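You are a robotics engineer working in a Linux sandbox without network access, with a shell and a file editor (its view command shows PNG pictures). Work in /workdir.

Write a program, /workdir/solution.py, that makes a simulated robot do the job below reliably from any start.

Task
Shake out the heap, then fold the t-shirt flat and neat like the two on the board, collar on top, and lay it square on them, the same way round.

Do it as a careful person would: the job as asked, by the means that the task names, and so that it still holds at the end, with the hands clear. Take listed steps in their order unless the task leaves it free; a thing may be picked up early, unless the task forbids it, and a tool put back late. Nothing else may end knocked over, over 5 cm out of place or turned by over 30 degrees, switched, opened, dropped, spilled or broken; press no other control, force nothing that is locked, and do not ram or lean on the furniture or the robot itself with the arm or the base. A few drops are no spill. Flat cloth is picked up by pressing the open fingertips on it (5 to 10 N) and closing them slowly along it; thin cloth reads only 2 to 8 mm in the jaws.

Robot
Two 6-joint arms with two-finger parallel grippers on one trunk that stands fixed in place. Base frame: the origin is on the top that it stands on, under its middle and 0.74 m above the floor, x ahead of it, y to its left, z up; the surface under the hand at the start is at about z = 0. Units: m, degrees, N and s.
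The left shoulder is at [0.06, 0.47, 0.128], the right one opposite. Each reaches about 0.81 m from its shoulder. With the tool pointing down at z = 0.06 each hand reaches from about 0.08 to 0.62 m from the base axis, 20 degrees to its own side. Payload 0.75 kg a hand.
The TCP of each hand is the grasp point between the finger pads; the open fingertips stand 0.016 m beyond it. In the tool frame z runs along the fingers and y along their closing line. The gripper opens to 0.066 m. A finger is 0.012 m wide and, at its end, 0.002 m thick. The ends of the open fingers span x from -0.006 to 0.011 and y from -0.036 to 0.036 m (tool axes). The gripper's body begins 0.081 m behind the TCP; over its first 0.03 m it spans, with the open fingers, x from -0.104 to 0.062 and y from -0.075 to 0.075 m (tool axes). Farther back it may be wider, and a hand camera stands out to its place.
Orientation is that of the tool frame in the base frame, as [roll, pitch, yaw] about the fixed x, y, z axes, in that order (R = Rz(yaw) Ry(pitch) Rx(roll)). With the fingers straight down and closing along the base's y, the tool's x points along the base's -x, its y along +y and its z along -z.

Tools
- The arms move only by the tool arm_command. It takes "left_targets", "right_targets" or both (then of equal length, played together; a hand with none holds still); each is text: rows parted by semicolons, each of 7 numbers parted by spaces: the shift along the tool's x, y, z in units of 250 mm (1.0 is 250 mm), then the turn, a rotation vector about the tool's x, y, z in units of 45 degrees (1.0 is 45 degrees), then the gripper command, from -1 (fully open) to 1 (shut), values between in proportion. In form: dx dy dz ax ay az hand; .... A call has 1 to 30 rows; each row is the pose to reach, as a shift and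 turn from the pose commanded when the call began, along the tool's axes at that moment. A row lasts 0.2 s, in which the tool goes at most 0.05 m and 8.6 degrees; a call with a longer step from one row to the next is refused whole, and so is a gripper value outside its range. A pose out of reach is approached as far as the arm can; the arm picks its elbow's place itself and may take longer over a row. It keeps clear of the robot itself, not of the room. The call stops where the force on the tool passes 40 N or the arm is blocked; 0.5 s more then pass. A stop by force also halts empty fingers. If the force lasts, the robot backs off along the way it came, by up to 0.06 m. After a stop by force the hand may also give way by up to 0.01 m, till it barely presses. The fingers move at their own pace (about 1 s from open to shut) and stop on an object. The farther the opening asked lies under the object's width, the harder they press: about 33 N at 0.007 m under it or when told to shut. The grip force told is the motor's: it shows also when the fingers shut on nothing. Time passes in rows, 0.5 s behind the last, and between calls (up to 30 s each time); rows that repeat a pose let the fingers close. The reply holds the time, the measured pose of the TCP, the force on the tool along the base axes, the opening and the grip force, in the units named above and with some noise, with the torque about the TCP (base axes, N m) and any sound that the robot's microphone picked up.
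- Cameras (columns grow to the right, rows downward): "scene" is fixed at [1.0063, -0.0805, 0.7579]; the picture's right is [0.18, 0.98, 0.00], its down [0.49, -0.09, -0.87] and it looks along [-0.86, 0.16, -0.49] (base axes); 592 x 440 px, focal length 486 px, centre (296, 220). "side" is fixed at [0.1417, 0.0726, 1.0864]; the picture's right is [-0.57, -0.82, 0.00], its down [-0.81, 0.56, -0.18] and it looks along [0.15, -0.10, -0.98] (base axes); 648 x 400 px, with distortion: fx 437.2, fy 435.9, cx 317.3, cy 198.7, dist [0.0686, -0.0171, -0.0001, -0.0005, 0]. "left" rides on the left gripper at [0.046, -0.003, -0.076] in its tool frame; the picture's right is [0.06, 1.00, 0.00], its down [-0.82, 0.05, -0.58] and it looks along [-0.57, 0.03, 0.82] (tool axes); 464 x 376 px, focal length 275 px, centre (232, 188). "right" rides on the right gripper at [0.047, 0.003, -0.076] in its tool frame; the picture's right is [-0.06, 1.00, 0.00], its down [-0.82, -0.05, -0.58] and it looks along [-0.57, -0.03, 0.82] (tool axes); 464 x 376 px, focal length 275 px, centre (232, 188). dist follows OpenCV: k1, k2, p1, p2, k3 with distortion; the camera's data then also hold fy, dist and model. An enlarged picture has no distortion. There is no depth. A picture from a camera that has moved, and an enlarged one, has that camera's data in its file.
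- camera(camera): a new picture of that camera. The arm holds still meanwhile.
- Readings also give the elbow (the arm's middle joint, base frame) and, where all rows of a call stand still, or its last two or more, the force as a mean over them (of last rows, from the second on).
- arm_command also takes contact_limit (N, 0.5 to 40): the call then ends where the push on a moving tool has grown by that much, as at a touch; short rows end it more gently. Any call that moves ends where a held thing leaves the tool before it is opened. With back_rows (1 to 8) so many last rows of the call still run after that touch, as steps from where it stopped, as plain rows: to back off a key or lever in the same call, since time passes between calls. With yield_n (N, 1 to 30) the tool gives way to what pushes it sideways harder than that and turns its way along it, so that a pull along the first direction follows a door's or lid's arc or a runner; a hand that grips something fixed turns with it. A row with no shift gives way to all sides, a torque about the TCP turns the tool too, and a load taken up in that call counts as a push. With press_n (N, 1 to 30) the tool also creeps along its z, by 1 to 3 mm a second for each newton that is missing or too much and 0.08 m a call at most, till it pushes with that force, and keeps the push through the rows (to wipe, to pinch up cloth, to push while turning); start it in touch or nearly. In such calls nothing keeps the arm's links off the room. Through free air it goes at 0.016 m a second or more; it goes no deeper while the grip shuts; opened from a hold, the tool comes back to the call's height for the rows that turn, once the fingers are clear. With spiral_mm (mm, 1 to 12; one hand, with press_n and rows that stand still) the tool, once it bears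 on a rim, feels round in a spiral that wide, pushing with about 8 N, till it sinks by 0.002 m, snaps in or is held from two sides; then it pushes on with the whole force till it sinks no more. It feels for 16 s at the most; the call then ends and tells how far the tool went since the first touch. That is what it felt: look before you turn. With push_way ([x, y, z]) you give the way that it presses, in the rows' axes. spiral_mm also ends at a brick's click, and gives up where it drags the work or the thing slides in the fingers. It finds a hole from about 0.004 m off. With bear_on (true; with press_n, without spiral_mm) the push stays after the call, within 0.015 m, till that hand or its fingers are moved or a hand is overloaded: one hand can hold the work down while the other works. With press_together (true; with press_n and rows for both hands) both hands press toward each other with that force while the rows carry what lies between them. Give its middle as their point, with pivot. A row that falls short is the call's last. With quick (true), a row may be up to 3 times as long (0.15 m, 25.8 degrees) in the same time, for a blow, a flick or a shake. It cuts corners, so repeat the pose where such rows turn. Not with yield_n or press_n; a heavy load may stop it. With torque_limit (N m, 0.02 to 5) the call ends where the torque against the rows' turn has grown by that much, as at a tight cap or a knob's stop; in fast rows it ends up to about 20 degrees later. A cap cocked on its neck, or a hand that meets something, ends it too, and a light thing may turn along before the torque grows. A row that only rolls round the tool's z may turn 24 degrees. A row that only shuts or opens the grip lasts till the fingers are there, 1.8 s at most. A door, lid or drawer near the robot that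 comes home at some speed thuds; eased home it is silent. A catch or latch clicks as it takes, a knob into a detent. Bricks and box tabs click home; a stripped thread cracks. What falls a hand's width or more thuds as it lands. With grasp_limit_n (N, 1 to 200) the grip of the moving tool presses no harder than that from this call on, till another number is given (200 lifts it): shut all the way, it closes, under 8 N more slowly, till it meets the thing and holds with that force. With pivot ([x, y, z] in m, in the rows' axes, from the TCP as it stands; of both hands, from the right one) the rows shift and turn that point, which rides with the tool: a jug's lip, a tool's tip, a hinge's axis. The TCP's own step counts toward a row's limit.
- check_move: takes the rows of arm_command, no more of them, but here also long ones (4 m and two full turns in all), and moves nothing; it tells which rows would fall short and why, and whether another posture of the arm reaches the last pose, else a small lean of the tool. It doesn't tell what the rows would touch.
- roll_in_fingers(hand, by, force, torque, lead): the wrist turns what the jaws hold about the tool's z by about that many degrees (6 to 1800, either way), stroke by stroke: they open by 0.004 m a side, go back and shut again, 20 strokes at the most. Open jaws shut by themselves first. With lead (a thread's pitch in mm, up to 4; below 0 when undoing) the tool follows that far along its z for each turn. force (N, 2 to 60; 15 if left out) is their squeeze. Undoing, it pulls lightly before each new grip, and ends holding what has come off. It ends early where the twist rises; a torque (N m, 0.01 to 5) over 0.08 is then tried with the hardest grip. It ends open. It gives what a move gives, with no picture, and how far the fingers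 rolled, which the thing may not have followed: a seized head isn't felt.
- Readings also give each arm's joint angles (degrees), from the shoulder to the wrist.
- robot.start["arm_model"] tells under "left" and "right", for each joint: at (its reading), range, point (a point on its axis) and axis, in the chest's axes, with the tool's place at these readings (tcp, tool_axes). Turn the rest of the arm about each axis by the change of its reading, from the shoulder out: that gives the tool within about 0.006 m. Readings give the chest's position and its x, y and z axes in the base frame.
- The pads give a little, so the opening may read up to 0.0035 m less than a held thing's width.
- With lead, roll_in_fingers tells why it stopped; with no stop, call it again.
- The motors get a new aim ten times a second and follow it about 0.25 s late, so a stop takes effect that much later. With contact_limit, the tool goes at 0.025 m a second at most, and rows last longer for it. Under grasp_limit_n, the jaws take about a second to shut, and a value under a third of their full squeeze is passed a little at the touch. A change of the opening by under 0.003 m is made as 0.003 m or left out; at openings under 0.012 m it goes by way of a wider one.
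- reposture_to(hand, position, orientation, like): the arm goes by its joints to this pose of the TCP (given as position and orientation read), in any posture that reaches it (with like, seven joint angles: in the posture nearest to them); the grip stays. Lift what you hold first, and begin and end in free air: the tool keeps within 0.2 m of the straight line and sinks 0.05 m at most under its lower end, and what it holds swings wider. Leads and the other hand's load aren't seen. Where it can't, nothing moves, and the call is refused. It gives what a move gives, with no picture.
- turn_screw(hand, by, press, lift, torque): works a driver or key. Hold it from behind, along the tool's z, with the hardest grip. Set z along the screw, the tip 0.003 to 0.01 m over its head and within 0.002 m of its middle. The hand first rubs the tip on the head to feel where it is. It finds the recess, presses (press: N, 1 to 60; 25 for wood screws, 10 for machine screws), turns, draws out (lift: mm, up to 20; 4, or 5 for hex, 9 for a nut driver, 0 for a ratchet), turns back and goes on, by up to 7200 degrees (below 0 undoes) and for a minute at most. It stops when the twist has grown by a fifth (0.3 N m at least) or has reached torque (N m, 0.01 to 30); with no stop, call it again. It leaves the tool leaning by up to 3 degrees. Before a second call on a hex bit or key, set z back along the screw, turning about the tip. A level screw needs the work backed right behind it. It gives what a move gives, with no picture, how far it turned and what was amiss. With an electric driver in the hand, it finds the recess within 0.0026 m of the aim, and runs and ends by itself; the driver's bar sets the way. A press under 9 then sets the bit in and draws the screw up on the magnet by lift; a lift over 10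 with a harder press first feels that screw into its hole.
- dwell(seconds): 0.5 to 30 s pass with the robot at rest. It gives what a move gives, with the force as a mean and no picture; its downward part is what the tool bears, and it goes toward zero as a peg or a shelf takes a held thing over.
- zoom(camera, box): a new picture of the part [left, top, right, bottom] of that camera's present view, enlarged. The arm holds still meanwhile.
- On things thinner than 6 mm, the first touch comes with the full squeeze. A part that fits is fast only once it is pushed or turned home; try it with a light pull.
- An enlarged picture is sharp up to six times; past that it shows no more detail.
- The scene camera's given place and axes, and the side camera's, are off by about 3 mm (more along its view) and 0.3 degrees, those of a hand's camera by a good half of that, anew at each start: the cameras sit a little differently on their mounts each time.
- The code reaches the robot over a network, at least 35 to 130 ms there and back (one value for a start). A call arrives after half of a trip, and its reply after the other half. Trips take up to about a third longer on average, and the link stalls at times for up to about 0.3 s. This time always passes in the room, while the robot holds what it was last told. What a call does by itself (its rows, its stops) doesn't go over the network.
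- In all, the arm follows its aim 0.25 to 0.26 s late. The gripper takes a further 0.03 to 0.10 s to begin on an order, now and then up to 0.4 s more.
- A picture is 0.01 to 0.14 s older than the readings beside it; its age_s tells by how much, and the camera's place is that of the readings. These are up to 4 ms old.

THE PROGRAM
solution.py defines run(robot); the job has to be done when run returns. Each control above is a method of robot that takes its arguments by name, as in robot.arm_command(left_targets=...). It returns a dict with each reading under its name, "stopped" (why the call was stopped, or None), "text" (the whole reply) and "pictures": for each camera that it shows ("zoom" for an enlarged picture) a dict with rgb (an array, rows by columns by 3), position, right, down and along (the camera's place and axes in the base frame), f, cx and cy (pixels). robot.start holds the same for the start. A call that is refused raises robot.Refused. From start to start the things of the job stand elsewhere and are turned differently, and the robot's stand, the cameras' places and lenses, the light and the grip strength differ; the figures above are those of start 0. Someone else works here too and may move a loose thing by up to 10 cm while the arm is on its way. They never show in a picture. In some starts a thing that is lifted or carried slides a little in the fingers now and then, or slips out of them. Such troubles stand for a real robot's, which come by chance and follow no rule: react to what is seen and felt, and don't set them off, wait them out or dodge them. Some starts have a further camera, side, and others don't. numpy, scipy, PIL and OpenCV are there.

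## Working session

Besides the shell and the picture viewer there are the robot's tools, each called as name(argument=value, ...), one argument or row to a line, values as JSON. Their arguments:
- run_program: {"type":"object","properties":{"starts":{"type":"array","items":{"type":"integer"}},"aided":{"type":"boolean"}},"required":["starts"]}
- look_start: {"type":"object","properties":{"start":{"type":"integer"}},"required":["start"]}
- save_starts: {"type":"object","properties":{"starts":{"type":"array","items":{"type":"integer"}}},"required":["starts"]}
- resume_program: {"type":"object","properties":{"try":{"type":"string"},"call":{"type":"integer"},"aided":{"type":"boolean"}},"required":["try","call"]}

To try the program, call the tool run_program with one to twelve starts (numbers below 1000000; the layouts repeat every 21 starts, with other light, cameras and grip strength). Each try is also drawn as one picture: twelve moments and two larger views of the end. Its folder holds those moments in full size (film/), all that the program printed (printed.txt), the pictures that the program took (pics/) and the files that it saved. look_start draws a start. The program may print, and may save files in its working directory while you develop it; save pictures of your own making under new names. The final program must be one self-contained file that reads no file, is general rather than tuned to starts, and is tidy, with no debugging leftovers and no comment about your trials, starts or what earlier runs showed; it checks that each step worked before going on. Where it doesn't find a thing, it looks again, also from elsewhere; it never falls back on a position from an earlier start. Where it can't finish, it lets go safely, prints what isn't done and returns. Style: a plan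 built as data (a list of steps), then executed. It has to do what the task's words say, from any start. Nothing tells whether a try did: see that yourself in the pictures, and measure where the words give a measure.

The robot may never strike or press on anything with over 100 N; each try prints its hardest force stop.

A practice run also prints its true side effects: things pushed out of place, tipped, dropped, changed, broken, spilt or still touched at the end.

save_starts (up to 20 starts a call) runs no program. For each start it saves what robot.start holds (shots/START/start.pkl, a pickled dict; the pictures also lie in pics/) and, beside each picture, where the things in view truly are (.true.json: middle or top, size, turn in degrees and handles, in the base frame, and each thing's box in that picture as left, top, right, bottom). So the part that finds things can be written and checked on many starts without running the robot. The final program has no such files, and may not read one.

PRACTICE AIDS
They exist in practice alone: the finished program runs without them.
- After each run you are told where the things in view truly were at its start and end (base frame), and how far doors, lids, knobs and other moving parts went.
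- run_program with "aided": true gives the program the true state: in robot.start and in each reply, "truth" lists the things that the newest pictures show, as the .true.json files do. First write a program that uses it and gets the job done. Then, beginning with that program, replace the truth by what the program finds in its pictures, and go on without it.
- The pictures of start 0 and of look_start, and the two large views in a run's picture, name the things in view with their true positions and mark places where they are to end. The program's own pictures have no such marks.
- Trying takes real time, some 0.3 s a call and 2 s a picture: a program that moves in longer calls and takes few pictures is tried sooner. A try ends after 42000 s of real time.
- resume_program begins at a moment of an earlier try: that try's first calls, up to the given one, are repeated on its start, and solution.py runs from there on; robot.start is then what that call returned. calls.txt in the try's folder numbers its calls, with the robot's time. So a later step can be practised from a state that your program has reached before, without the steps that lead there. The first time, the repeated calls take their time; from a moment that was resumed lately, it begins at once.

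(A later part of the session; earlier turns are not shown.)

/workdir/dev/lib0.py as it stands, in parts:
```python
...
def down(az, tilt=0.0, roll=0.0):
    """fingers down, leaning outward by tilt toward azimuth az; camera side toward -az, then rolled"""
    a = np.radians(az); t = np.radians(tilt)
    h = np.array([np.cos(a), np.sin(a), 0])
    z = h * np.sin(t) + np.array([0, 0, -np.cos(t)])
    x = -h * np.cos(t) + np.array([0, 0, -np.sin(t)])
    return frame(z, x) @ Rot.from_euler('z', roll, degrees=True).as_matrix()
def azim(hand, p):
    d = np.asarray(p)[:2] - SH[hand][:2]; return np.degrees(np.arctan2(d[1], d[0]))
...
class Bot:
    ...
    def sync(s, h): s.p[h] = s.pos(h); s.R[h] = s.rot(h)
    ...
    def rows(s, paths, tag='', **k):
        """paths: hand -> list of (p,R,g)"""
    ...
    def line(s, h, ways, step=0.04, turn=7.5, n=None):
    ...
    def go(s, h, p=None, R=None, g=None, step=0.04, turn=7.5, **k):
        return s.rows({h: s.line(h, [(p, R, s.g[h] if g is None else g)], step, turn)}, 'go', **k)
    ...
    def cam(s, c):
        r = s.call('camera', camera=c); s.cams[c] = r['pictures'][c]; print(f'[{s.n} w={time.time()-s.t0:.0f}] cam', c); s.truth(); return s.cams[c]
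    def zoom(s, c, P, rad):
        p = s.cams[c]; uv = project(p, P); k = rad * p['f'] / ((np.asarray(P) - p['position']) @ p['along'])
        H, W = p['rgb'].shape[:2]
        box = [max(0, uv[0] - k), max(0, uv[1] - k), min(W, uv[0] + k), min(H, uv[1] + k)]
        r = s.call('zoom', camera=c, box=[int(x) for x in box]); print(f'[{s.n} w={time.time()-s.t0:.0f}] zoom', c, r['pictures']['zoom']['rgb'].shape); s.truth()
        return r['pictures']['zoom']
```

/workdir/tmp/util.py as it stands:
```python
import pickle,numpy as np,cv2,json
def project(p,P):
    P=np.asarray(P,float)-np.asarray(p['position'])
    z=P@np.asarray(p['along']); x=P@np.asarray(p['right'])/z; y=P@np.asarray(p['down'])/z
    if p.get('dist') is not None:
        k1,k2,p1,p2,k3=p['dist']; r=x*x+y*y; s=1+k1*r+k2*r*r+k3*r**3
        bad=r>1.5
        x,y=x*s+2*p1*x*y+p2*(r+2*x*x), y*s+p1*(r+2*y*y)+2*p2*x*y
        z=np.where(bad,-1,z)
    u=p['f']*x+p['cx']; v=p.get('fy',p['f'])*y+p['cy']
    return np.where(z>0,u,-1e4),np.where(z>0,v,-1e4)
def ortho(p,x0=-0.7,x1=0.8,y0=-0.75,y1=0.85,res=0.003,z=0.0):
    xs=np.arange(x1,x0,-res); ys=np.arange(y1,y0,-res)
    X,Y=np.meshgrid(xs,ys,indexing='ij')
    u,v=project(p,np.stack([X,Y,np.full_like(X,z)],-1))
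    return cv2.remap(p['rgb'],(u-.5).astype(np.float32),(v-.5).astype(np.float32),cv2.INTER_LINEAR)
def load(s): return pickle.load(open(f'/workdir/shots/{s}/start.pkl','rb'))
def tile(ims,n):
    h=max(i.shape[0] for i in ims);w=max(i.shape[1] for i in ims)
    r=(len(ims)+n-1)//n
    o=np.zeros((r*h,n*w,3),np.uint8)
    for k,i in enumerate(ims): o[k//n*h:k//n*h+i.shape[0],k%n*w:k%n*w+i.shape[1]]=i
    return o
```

```bash
cd /workdir; ls -R runs/004_start9; head -c 3500 runs/004_start9/printed.txt; cat runs/004_start9/calls.txt | cut -c1-200
```

```text
runs/004_start9:
calls.txt
film
film.png
pics
printed.txt
solution.py

runs/004_start9/film:
00_0s.png
01_0s.png
02_6s.png
03_6s.png
04_6s.png
05_14s.png
06_14s.png
07_15s.png
08_15s.png
09_15s.png
10_15s.png
11_15s.png

runs/004_start9/pics:
000_left.json
000_left.png
000_right.json
000_right.png
000_scene.json
000_scene.png
000_side.json
000_side.png
001_zoom.json
001_zoom.png
002_zoom.json
002_zoom.png
005_right.json
005_right.png
013_scene.json
013_scene.png
014_side.json
014_side.png
[{'name': 'junior t-shirt', 'centre': [-0.041, -0.155, 0.035], 'corners': [[-0.009, -0.242, 0.01], [0.083, -0.126, 0.004], [-0.092, -0.064, 0.006], [-0.157, -0.178, 0.01]], 'top_z': 0.126, 'own_corners': [[0.019, -0.101, 0.002], [-0.022, -0.167, 0.001], [-0.123, -0.097, 0.001], [0.053, -0.164, 0.003]], 'lies_open': 0.17, 'neck': [-0.144, -0.182, 0.002]}, {'name': 'shirt tub', 'centre': [0.372, -0.26, 0.045], 'size': [0.31, 0.235, 0.09], 'yaw': 42.0, 'tilt': 0, 'foot_top_z': [0.0, 0.09]}]
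[1 w=2] zoom side (398, 648, 3)
   TRUTH {'name': 'junior t-shirt', 'centre': [-0.041, -0.155, 0.035], 'corners': [[-0.009, -0.242, 0.01], [0.083, -0.126, 0.004], [-0.092, -0.064, 0.006], [-0.157, -0.178, 0.01]], 'top_z': 0.126, 'own_corners': [[0.019, -0.101, 0.002], [-0.022, -0.167, 0.001], [-0.123, -0.097, 0.001], [0.053, -0.164, 0.003]], 'lies_open': 0.17, 'neck': [-0.144, -0.182, 0.002]}
[2 w=3] zoom side (398, 648, 3)
   TRUTH {'name': 'junior t-shirt', 'centre': [-0.041, -0.155, 0.035], 'corners': [[-0.009, -0.242, 0.01], [0.083, -0.126, 0.004], [-0.092, -0.064, 0.006], [-0.157, -0.178, 0.01]], 'top_z': 0.126, 'own_corners': [[0.019, -0.101, 0.002], [-0.022, -0.167, 0.001], [-0.123, -0.097, 0.001], [0.053, -0.164, 0.003]], 'lies_open': 0.17, 'neck': [-0.144, -0.182, 0.002]}
[3 t=2.2 w=7] go stop=None
    r cmd=[0.25, -0.25, 0.3] p=[0.2465, -0.254, 0.2986] dR=[-0.8, -0.1, 0.3] F=[-2.7, -3.5, -3.2] op=0.066 gf=0.0 q=[49.6, -12.3, 0.0, 89.9, -0.7, 103.0, 4.1]
[4 t=4.6 w=13] go stop=None
    r cmd=[-0.04, -0.165, 0.25] p=[-0.0376, -0.1698, 0.2416] dR=[-1.1, -1.5, -0.4] F=[1.3, -4.3, -3.2] op=0.066 gf=0.0 q=[108.7, -7.3, 0.0, 95.7, -1.1, 93.1, 0.9]
time_s: 4.6
left_position: [0.396, 0.4684, 0.2721]
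left_orientation: [-180.0, -1.1, -179.9]
left_contact_force: [0.7, -0.4, -0.3]
left_moment: [0.04, -0.02, -0.01]
left_opening: 0.066
left_grip_force: 0.1
left_joint angles: [0.3, -3.2, 0.0, 85.3, 0.0, 99.0, 0.3]
left_elbow: [0.1031, 0.4699, 0.4312]
right_position: [-0.0376, -0.1698, 0.2416]
right_orientation: [-178.9, -1.5, -72.3]
right_contact_force: [1.3, -4.3, -3.2]
right_moment: [-0.09, -0.03, -0.08]
right_opening: 0.066
right_grip_force: 0.0
right_joint angles: [108.7, -7.3, 0.0, 95.7, -1.1, 93.1, 0.9]
right_elbow: [0.0529, -0.45, 0.433]
right joints allow a turn about the tool's z of: [170.0, -170.0]
chest position: [-0.0001, -0.0001, 0.128]
chest axes: [[1.0, 0.0, 0.0], [0.0, 1.0, 0.0], [0.0, 0.0, 1.0]]
['stopped', 'text', 'time_s', 'left_position', 'left_orientation', 'left_contact_force', 'left_moment', 'left_opening', 'left_grip_force', 'left_joint angles', 'left_elbow', 'right_position', 'right_orientation', 'right_contact_force', 'right_moment', 'right_opening', 'right_grip_force', 'right_joint angles', 'right_elbow', "right joints allow a turn about the tool's z of", 'chest position', 'chest axes', 'truth', 'pictures'] []
[5 w=14] cam right
   TRUTH {'name': 'junior t-shirt', 'centre': [-0.041, -0.155, 0.035], 'corners': [[-0.009, -0.242, 0.01], [0.083, -0.126, 0.004], [-0.092, -0.064, 0.006], [-0.157, -0.178, 0.01]], 'top_z': 0.126, 'own_corners': [[0.019, -0.101, 0.002], [-0.022, -0.167, 0.001], [-0.123, -0.097, 0.001], [0.053, -0.164, 0.003]], 'lies_open': 0.17, 'neck': [-0.144, -0.182, 0.002]}
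[6 t=6.3 w=35] go stop=None
    r cmd=[-0.04, -0.165, 0.05] p=[-0.0346, -0.168, 0.05] dR=[-0.0, -1.2, 0.1] F=[-2.4, 0.2, 4.8] op=0.066 gf=0.0 q=[108.1, 2.8, 0.0, 122.9, -1.4, 54.7, 0.7]
[7 t=9.0 w=146] grip stop=None
    r cmd=[-0.04, -0.165, 0.05] p=1 0.1 s zoom
2 0.2 s zoom
3 2.2 s arm_command
4 4.6 s arm_command
5 4.7 s camera
6 6.3 s arm_command
7 9.0 s arm_command
8 11.2 s arm_command
9 13.6 s arm_command
10 15.2 s arm_command
11 15.3 s camera
12 15.4 s camera
```

View /workdir/runs/004_start9/film.png

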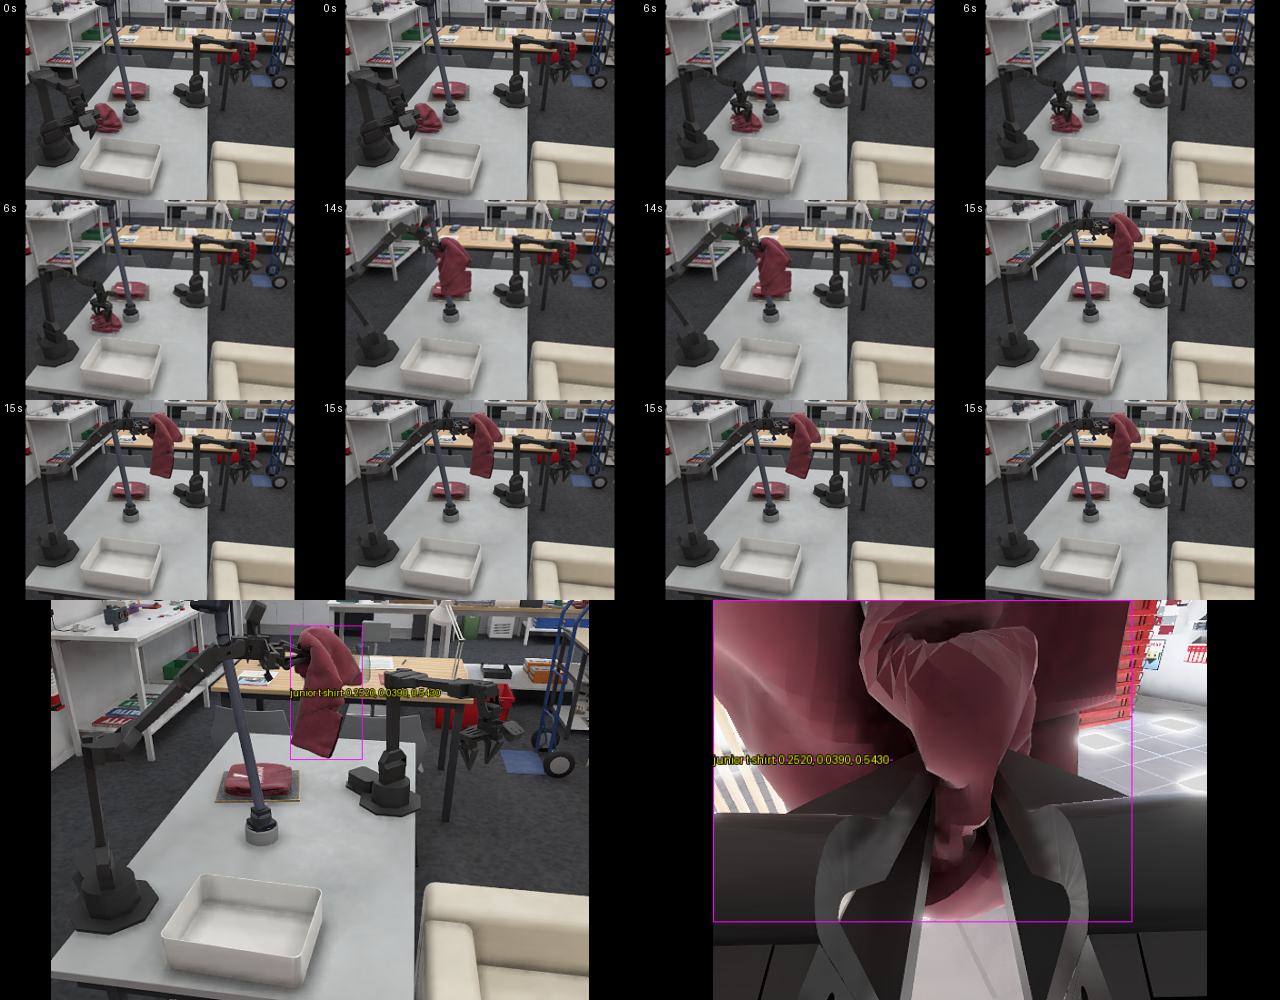

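```bash
cd /workdir/tmp; cat ../runs/004_start9/pics/001_zoom.json; python3 -c "
from util import *
R='../runs/004_start9/pics/'
cv2.imwrite('o.png',tile([cv2.imread(R+n+'.png') for n in ['001_zoom','002_zoom','005_right','013_scene']],2))"
```

```text
{"position": [0.6391, 0.0496, 1.1158], "right": [-0.1086, 0.9941, 0.0], "down": [0.8746, 0.0956, -0.4753], "along": [-0.4725, -0.0516, -0.8798], "f": 1622.2, "cx": 11.2, "cy": 502.0, "age_s": 0.039}
```

View /workdir/tmp/o.png

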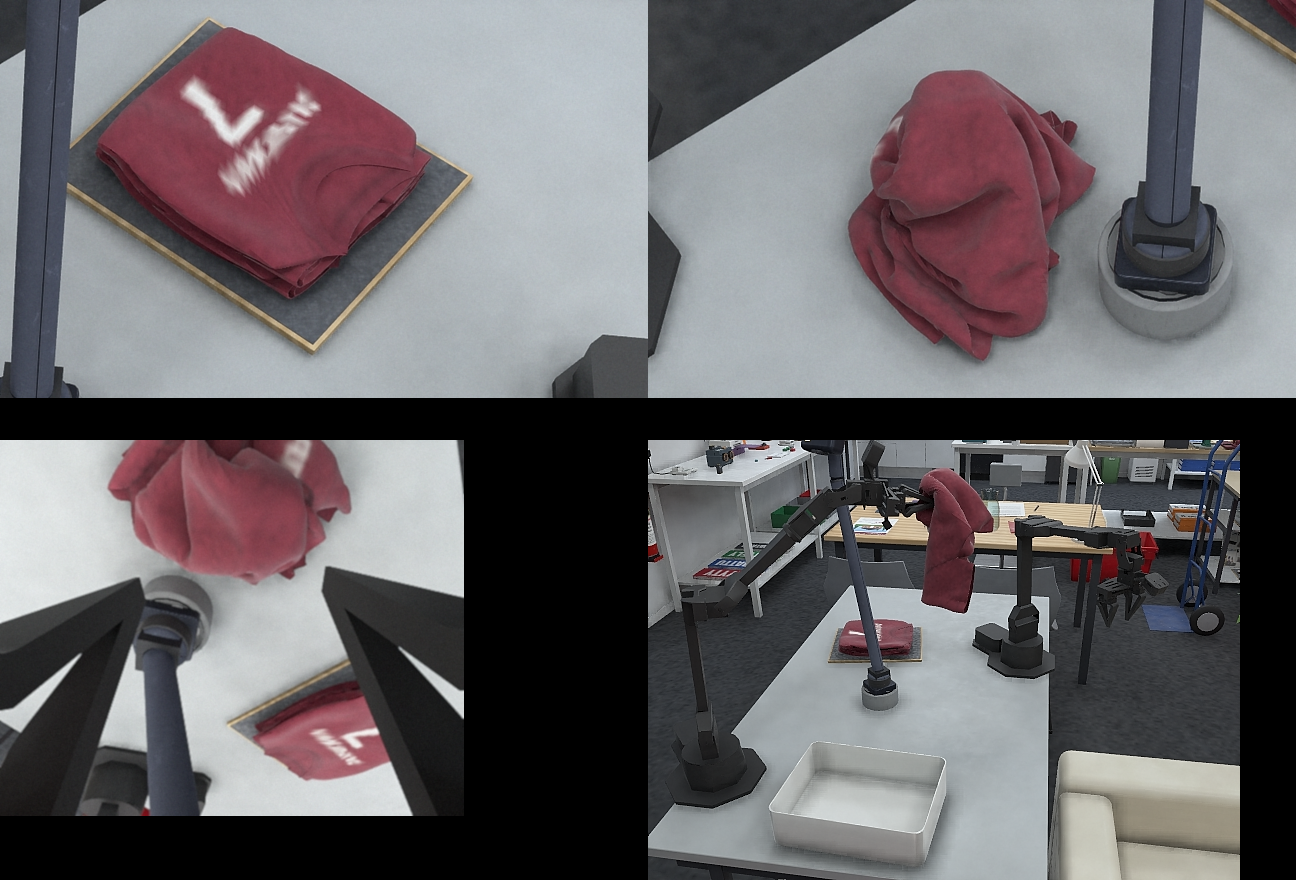

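```bash
cd /workdir/tmp; python3 -c "
from util import *
ims=[]
for s in (12,8):
    d=load(s); res=.0016
    a=np.ascontiguousarray(ortho(d['pictures']['side'],-0.5,0.8,-0.7,0.75,res)[:,:,::-1])
    px=lambda x,y:(int((0.75-y)/res),int((0.8-x)/res))
    for x in np.arange(-.5,.81,.1): cv2.line(a,px(x,.75),px(x,-.7),(0,200,200),1); cv2.putText(a,'%.1f'%x,px(x,.75),0,.5,(0,255,255))
    for y in np.arange(-.7,.76,.1): cv2.line(a,px(-.5,y),px(.8,y),(0,200,200),1); cv2.putText(a,'%.1f'%y,px(.77,y),0,.5,(0,255,255))
    for sy in (1,-1):
        for r in (.59,.72): cv2.circle(a,px(.06,sy*.47),int(r/res),(255,0,0) if sy>0 else (0,160,0),1)
    ims.append(a)
cv2.imwrite('o.png',tile(ims,2))"
```

```text
(no output)
```

View /workdir/tmp/o.png

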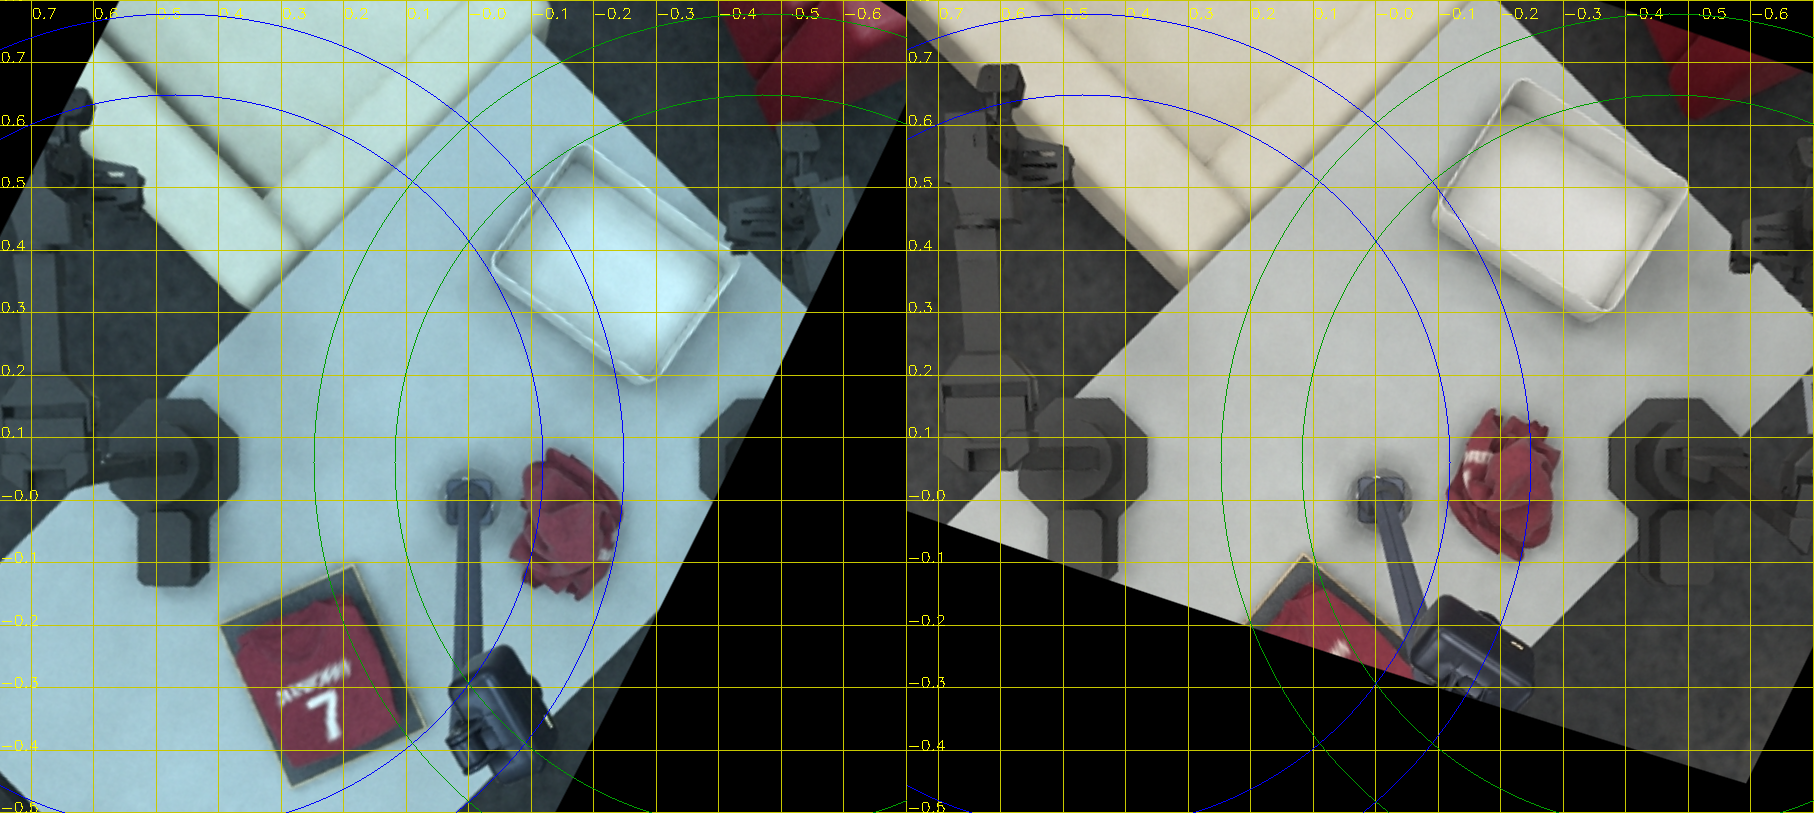

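```bash
cd /workdir/dev; cat > e2.py <<'E'
def run(robot):
    b = Bot(robot); rec = []
    print('T0', time.time())
    def keep(tag, pic):
        rec.append((tag, pic, {k: v for k, v in b.last.items() if k not in ('pictures', 'text')}))
    def touch(h, P, tilt, roll, g):
        R = down(azim(h, P), tilt, roll)
        b.go(h, [P[0], P[1], 0.2], R, g)
        keep('above', b.cam(h))
        b.go(h, [P[0], P[1], 0.035], R, g)
        r = b.rows({h: [(b.p[h], R, g)] * 6}, 'press', press_n=7, push_way=[float(x) for x in R.T @ [0, 0, -1]])
        print(r['text'][-400:])
        keep('scene', b.zoom('scene', [P[0], P[1], 0.03], 0.08))
        keep('side', b.zoom('side', [P[0], P[1], 0.03], 0.08))
        keep('hand', b.cam(h))
        b.sync(h); b.R[h] = R
        b.go(h, [P[0], P[1], 0.2])
    touch('right', [0.15, -0.05], 0, 0, -1)
    touch('right', [0.25, 0.15], 35, 0, -1)
    b.go('right', [0.3, -0.4, 0.3], down(20))
    touch('left', [0.35, 0.15], 0, 0, -1)
    touch('left', [0.1, 0.18], 0, 60, -1)
    for P, t in (([-0.15, 0.28, 0.33], 0), ([-0.22, 0.25, 0.3], -20), ([-0.25, 0.23, 0.16], -20)):
        b.go('left', P, down(azim('left', P), t))
        keep('pile', b.cam('left'))
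    pickle.dump(rec, open('rec.pkl', 'wb'))
    print('T1', time.time())
E
cat lib0.py e2.py > ../solution.py
```

```text
(no output)
```

run_program(
  starts=[0,1,2,3,4,6,9,10,12,18,20,24],
)

```text
start 0: the program ran to its end; ended at 39 s after 39 calls; force stops 0; side effects: none; picture: runs/005_start0/film.png
truly, at the start (base frame, m): junior t-shirt middle [-0.008, -0.164, 0.035], its own corners (two of the hem, then the upper outer ends) [[-0.068, -0.217, 0.002], [-0.027, -0.151, 0.001], [0.073, -0.221, 0.001], [-0.102, -0.155, 0.003]], the middle of its top edge [0.094, -0.136, 0.002], 17% lying open; shirt tub middle [0.428, -0.277, 0.045], turned 36.0 degrees
truly, at the end (base frame, m): junior t-shirt middle [-0.008, -0.164, 0.035], its own corners (two of the hem, then the upper outer ends) [[-0.068, -0.217, 0.002], [-0.027, -0.151, 0.001], [0.073, -0.221, 0.001], [-0.102, -0.155, 0.003]], the middle of its top edge [0.094, -0.136, 0.002], 17% lying open; folded junior t-shirt middle [-0.298, 0.138, 0.04], turned -61.0 degrees; folded junior t-shirt middle [-0.302, 0.139, 0.019], turned -62.0 degrees; shirt board middle [-0.298, 0.138, 0.005], turned -62.0 degrees; shirt tub middle [0.428, -0.277, 0.045], turned 36.0 degrees
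opening: 0.0661
right_grip_force: 0.0
right_joint angles: [16.2, -19.2, 0.0, 97.8, 0.2, 102.0, -3.8]
right_elbow: [0.019, -0.482, 0.4308]
left joints allow a turn about the tool's z of: [170.0, -170.0]
chest position: [0.0002, 0.0001, 0.1279]
chest axes: [[1.0, 0.0, 0.0], [0.0, 1.0, 0.0], [0.0, 0.0, 1.0]]
[22 w=78] zoom scene (440, 592, 3)
[23 w=80] zoom side (398, 648, 3)
[24 w=81] cam left
[25 t=25.6 w=85] go stop=None
    l cmd=[0.35, 0.15, 0.2] p=[0.3502, 0.1521, 0.1831] dR=[1.9, 0.3, 0.4] F=[-0.8, 0.8, -3.0] op=0.0661 gf=0.0 q=[48.1, 15.3, 0.0, 78.3, -1.1, 88.1, 0.7]
[26 t=28.8 w=94] go stop=None
    l cmd=[0.1, 0.18, 0.2] p=[0.1019, 0.1812, 0.191] dR=[1.0, -0.9, 0.4] F=[0.2, -5.4, 1.9] op=0.0661 gf=0.0 q=[82.5, -11.6, 0.0, 109.9, -1.1, 82.6, -59.1]
[27 w=95] cam left
[28 t=30.4 w=99] go stop=None
    l cmd=[0.1, 0.18, 0.035] p=[0.1019, 0.1819, 0.0335] dR=[0.2, -1.0, -0.2] F=[0.8, -1.1, 2.3] op=0.0661 gf=0.0 q=[82.5, 0.6, 0.0, 129.8, -1.4, 49.7, -58.9]
[29 t=32.2 w=105] press stop=None
    l cmd=[0.1, 0.18, 0.035] p=[0.1018, 0.1822, 0.0157] dR=[0.2, -1.0, -0.3] F=[-0.4, -0.3, 8.0] op=0.0661 gf=0.0 q=[82.5, 3.1, 0.0, 131.0, -1.5, 45.9, -58.9]
.3, 0.6, -1.1]
right_mean force: [0.45, 0.69, -1.55]
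right_moment: [0.01, -0.05, -0.07]
right_opening: 0.0661
right_grip_force: 0.0
right_joint angles: [16.2, -19.3, 0.0, 97.6, 0.2, 102.0, -3.9]
right_elbow: [0.019, -0.482, 0.4308]
left joints allow a turn about the tool's z of: [110.0, -230.0]
chest position: [0.0002, 0.0001, 0.1279]
chest axes: [[1.0, 0.0, 0.0], [0.0, 1.0, 0.0], [0.0, 0.0, 1.0]]
[30 w=107] zoom scene (440, 592, 3)
[31 w=108] zoom side (398, 648, 3)
[32 w=109] cam left
[33 t=33.9 w=113] go stop=None
    l cmd=[0.1, 0.18, 0.2] p=[0.0972, 0.1795, 0.1895] dR=[1.9, -1.1, -0.2] F=[0.0, 0.2, -3.6] op=0.0661 gf=0.0 q=[83.6, -10.8, 0.0, 109.3, -1.3, 83.2, -58.7]
[34 t=36.0 w=118] go stop=None
    l cmd=[-0.15, 0.28, 0.33] p=[-0.1554, 0.2792, 0.3192] dR=[0.6, -1.9, -0.6] F=[3.1, 3.3, -4.7] op=0.0661 gf=0.0 q=[139.0, -10.0, 0.0, 83.6, -0.9, 108.3, 0.4]
[35 w=120] cam left
[36 t=37.3 w=123] go stop=None
    l cmd=[-0.22, 0.25, 0.3] p=[-0.221, 0.2493, 0.2887] dR=[-0.2, -1.2, 0.7] F=[6.2, 4.3, -5.0] op=0.0661 gf=0.0 q=[142.1, 15.5, 0.0, 60.2, -0.6, 125.2, 0.9]
[37 w=124] cam left
[38 t=38.8 w=127] go stop=None
    l cmd=[-0.25, 0.23, 0.16] p=[-0.2518, 0.2295, 0.1508] dR=[-0.2, -1.0, 0.5] F=[-1.4, -0.4, 2.1] op=0.0661 gf=0.0 q=[142.6, 22.0, 0.0, 76.8, -0.4, 101.8, 0.9]
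[39 w=128] cam left
T1 1798678707.419467

start 1: the program ran to its end; ended at 39 s after 39 calls; force stops 0; side effects: none; picture: runs/005_start1/film.png
truly, at the start (base frame, m): junior t-shirt middle [0.027, -0.199, 0.035], its own corners (two of the hem, then the upper outer ends) [[-0.033, -0.253, 0.002], [0.008, -0.186, 0.001], [0.109, -0.256, 0.001], [-0.067, -0.19, 0.003]], the middle of its top edge [0.13, -0.172, 0.002], 17% lying open; shirt tub middle [0.446, -0.274, 0.045], turned 38.0 degrees
truly, at the end (base frame, m): junior t-shirt middle [0.027, -0.199, 0.035], its own corners (two of the hem, then the upper outer ends) [[-0.033, -0.253, 0.002], [0.008, -0.186, 0.001], [0.109, -0.256, 0.001], [-0.067, -0.19, 0.003]], the middle of its top edge [0.13, -0.172, 0.002], 17% lying open; folded junior t-shirt middle [-0.215, 0.145, 0.04], turned -37.0 degrees; folded junior t-shirt middle [-0.219, 0.144, 0.019], turned -38.0 degrees; shirt board middle [-0.215, 0.144, 0.005], turned -38.0 degrees; shirt tub middle [0.446, -0.274, 0.045], turned 38.0 degrees
_opening: 0.066
right_grip_force: 0.0
right_joint angles: [17.0, -19.7, 0.0, 98.1, 0.2, 102.0, -3.0]
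right_elbow: [0.017, -0.4831, 0.4312]
left joints allow a turn about the tool's z of: [170.0, -170.0]
chest position: [-0.0, -0.0001, 0.1281]
chest axes: [[1.0, 0.0, 0.0001], [0.0, 1.0, 0.0], [-0.0001, 0.0, 1.0]]
[22 w=78] zoom scene (440, 592, 3)
[23 w=80] zoom side (398, 648, 3)
[24 w=80] cam left
[25 t=25.7 w=85] go stop=None
    l cmd=[0.35, 0.15, 0.2] p=[0.3492, 0.1506, 0.1828] dR=[1.9, 0.3, 0.2] F=[1.5, 0.4, -2.0] op=0.066 gf=0.1 q=[48.3, 15.4, 0.0, 78.2, -1.0, 88.1, 0.7]
[26 t=28.8 w=93] go stop=None
    l cmd=[0.1, 0.18, 0.2] p=[0.0993, 0.1792, 0.1902] dR=[1.2, -0.9, 0.8] F=[0.2, -5.4, 0.4] op=0.066 gf=0.2 q=[83.1, -11.1, 0.0, 109.5, -1.1, 82.7, -58.2]
[27 w=94] cam left
[28 t=30.6 w=99] go stop=None
    l cmd=[0.1, 0.18, 0.035] p=[0.0993, 0.1814, 0.0341] dR=[0.4, -1.0, -0.2] F=[-0.3, -0.5, 2.3] op=0.066 gf=0.1 q=[83.0, 0.6, 0.0, 129.6, -1.4, 50.0, -58.4]
[29 t=32.4 w=105] press stop=None
    l cmd=[0.1, 0.18, 0.035] p=[0.0991, 0.1816, 0.0205] dR=[0.3, -1.0, -0.3] F=[-1.9, 2.4, 18.9] op=0.066 gf=0.0 q=[83.0, 2.5, 0.0, 130.6, -1.5, 47.1, -58.4]
, -3.6]
right_mean force: [-1.76, -0.39, -3.45]
right_moment: [0.07, -0.07, 0.02]
right_opening: 0.066
right_grip_force: 0.1
right_joint angles: [17.0, -19.7, 0.0, 97.9, 0.1, 102.3, -3.0]
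right_elbow: [0.017, -0.4831, 0.4312]
left joints allow a turn about the tool's z of: [110.0, -230.0]
chest position: [-0.0, -0.0001, 0.1281]
chest axes: [[1.0, 0.0, 0.0], [0.0, 1.0, 0.0001], [0.0, -0.0001, 1.0]]
[30 w=106] zoom scene (440, 592, 3)
[31 w=107] zoom side (398, 648, 3)
[32 w=108] cam left
[33 t=34.1 w=112] go stop=None
    l cmd=[0.1, 0.18, 0.2] p=[0.0996, 0.1821, 0.1862] dR=[1.9, -1.1, 0.7] F=[1.1, -0.6, -2.4] op=0.066 gf=0.0 q=[83.1, -11.1, 0.0, 110.4, -1.3, 82.5, -58.3]
[34 t=36.2 w=118] go stop=None
    l cmd=[-0.15, 0.28, 0.33] p=[-0.1509, 0.2813, 0.3156] dR=[0.7, -1.8, -0.3] F=[2.0, 2.9, -3.5] op=0.066 gf=0.1 q=[138.7, -11.1, 0.0, 85.4, -0.8, 107.6, 0.2]
[35 w=119] cam left
[36 t=37.5 w=122] go stop=None
    l cmd=[-0.22, 0.25, 0.3] p=[-0.2192, 0.2512, 0.2832] dR=[0.6, -2.2, 0.6] F=[5.2, 3.6, -3.8] op=0.066 gf=0.0 q=[142.2, 15.5, 0.0, 61.6, -0.6, 125.0, 0.8]
[37 w=123] cam left
[38 t=38.9 w=127] go stop=None
    l cmd=[-0.25, 0.23, 0.16] p=[-0.2497, 0.2304, 0.1473] dR=[0.3, -1.6, 0.6] F=[-1.0, -0.5, 2.0] op=0.066 gf=0.1 q=[142.5, 22.4, 0.0, 77.2, -0.4, 102.0, 0.9]
[39 w=129] cam left
T1 1798678709.4356349

start 2: the program ran to its end; ended at 39 s after 39 calls; force stops 0; side effects: none; picture: runs/005_start2/film.png
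truly, at the start (base frame, m): junior t-shirt middle [0.027, -0.199, 0.035], its own corners (two of the hem, then the upper outer ends) [[-0.033, -0.253, 0.002], [0.008, -0.186, 0.001], [0.109, -0.256, 0.001], [-0.067, -0.19, 0.003]], the middle of its top edge [0.13, -0.172, 0.002], 17% lying open; shirt tub middle [0.463, -0.283, 0.045], turned 43.0 degrees
truly, at the end (base frame, m): junior t-shirt middle [0.027, -0.199, 0.035], its own corners (two of the hem, then the upper outer ends) [[-0.033, -0.253, 0.002], [0.008, -0.186, 0.001], [0.109, -0.256, 0.001], [-0.067, -0.19, 0.003]], the middle of its top edge [0.13, -0.172, 0.002], 17% lying open; folded junior t-shirt middle [-0.22, 0.158, 0.04], turned -32.0 degrees; folded junior t-shirt middle [-0.224, 0.157, 0.019], turned -34.0 degrees; shirt board middle [-0.22, 0.157, 0.005], turned -33.0 degrees; shirt tub middle [0.463, -0.283, 0.045], turned 43.0 degrees
right_opening: 0.0661
right_grip_force: 0.0
right_joint angles: [16.2, -18.9, 0.0, 96.3, 0.4, 103.4, -3.5]
right_elbow: [0.0211, -0.4809, 0.4309]
left joints allow a turn about the tool's z of: [170.0, -170.0]
chest position: [-0.0001, -0.0, 0.128]
chest axes: [[1.0, 0.0, 0.0], [0.0, 1.0, 0.0], [0.0, 0.0, 1.0]]
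[22 w=79] zoom scene (440, 592, 3)
[23 w=81] zoom side (398, 648, 3)
[24 w=82] cam left
[25 t=25.8 w=87] go stop=None
    l cmd=[0.35, 0.15, 0.2] p=[0.3474, 0.151, 0.1857] dR=[1.9, 0.7, -0.1] F=[0.8, 0.1, -2.8] op=0.0661 gf=0.2 q=[48.4, 15.3, 0.0, 77.8, -0.8, 88.9, 0.4]
[26 t=29.0 w=95] go stop=None
    l cmd=[0.1, 0.18, 0.2] p=[0.1, 0.1791, 0.1932] dR=[1.1, -0.9, 0.5] F=[0.8, -5.6, 0.3] op=0.0661 gf=0.0 q=[82.9, -11.3, 0.0, 109.1, -1.1, 83.1, -58.7]
[27 w=97] cam left
[28 t=30.6 w=101] go stop=None
    l cmd=[0.1, 0.18, 0.035] p=[0.1007, 0.1802, 0.0315] dR=[0.5, -0.9, 0.0] F=[-0.4, -1.7, 1.1] op=0.0661 gf=0.0 q=[82.7, 1.3, 0.0, 129.4, -1.3, 49.8, -58.6]
[29 t=32.4 w=105] press stop=None
    l cmd=[0.1, 0.18, 0.035] p=[0.1007, 0.1795, 0.0143] dR=[0.4, -0.8, 0.0] F=[-0.5, -1.3, 8.3] op=0.0661 gf=0.1 q=[82.6, 3.8, 0.0, 130.4, -1.3, 46.0, -58.6]
 [0.4, 0.8, -1.3]
right_mean force: [0.73, 1.21, -0.8]
right_moment: [0.0, -0.03, -0.01]
right_opening: 0.0661
right_grip_force: 0.0
right_joint angles: [16.2, -19.0, 0.0, 96.2, 0.4, 103.4, -3.5]
right_elbow: [0.0199, -0.482, 0.4311]
left joints allow a turn about the tool's z of: [110.0, -230.0]
chest position: [-0.0001, -0.0, 0.128]
chest axes: [[1.0, 0.0, 0.0], [0.0, 1.0, 0.0], [0.0, 0.0, 1.0]]
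[30 w=107] zoom scene (440, 592, 3)
[31 w=108] zoom side (398, 648, 3)
[32 w=109] cam left
[33 t=34.2 w=114] go stop=None
    l cmd=[0.1, 0.18, 0.2] p=[0.0989, 0.1827, 0.188] dR=[1.8, -0.9, 0.2] F=[-0.1, 1.2, -2.4] op=0.0661 gf=0.0 q=[83.0, -11.3, 0.0, 110.2, -1.1, 82.9, -58.8]
[34 t=36.4 w=120] go stop=None
    l cmd=[-0.15, 0.28, 0.33] p=[-0.1529, 0.2803, 0.3173] dR=[0.6, -2.0, -0.4] F=[2.6, 2.4, -4.4] op=0.0661 gf=0.1 q=[138.9, -10.5, 0.0, 84.5, -0.9, 108.1, 0.4]
[35 w=122] cam left
[36 t=37.6 w=125] go stop=None
    l cmd=[-0.22, 0.25, 0.3] p=[-0.2217, 0.2508, 0.2857] dR=[0.3, -1.8, 0.1] F=[5.9, 4.3, -3.5] op=0.0661 gf=0.0 q=[142.4, 15.9, 0.0, 60.4, -0.6, 125.4, 0.5]
[37 w=126] cam left
[38 t=39.0 w=130] go stop=None
    l cmd=[-0.25, 0.23, 0.16] p=[-0.2488, 0.2297, 0.1502] dR=[0.2, -1.3, 0.5] F=[0.5, 0.4, 1.6] op=0.0661 gf=0.0 q=[142.3, 22.0, 0.0, 77.2, -0.4, 102.1, 0.6]
[39 w=131] cam left
T1 1798678661.7924523

start 3: the program ran to its end; ended at 40 s after 39 calls; force stops 0; side effects: none; picture: runs/005_start3/film.png
truly, at the start (base frame, m): junior t-shirt middle [0.027, -0.199, 0.035], its own corners (two of the hem, then the upper outer ends) [[-0.033, -0.253, 0.002], [0.008, -0.186, 0.001], [0.109, -0.256, 0.001], [-0.067, -0.19, 0.003]], the middle of its top edge [0.13, -0.172, 0.002], 17% lying open; shirt tub middle [0.436, -0.32, 0.045], turned 59.0 degrees
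truly, at the end (base frame, m): junior t-shirt middle [0.027, -0.199, 0.035], its own corners (two of the hem, then the upper outer ends) [[-0.033, -0.253, 0.002], [0.008, -0.186, 0.001], [0.109, -0.256, 0.001], [-0.067, -0.19, 0.003]], the middle of its top edge [0.13, -0.172, 0.002], 17% lying open; folded junior t-shirt middle [-0.217, 0.152, 0.04], turned -52.0 degrees; folded junior t-shirt middle [-0.221, 0.153, 0.019], turned -53.0 degrees; shirt board middle [-0.217, 0.152, 0.005], turned -52.0 degrees; shirt tub middle [0.436, -0.32, 0.045], turned 59.0 degrees

right_opening: 0.066
right_grip_force: 0.1
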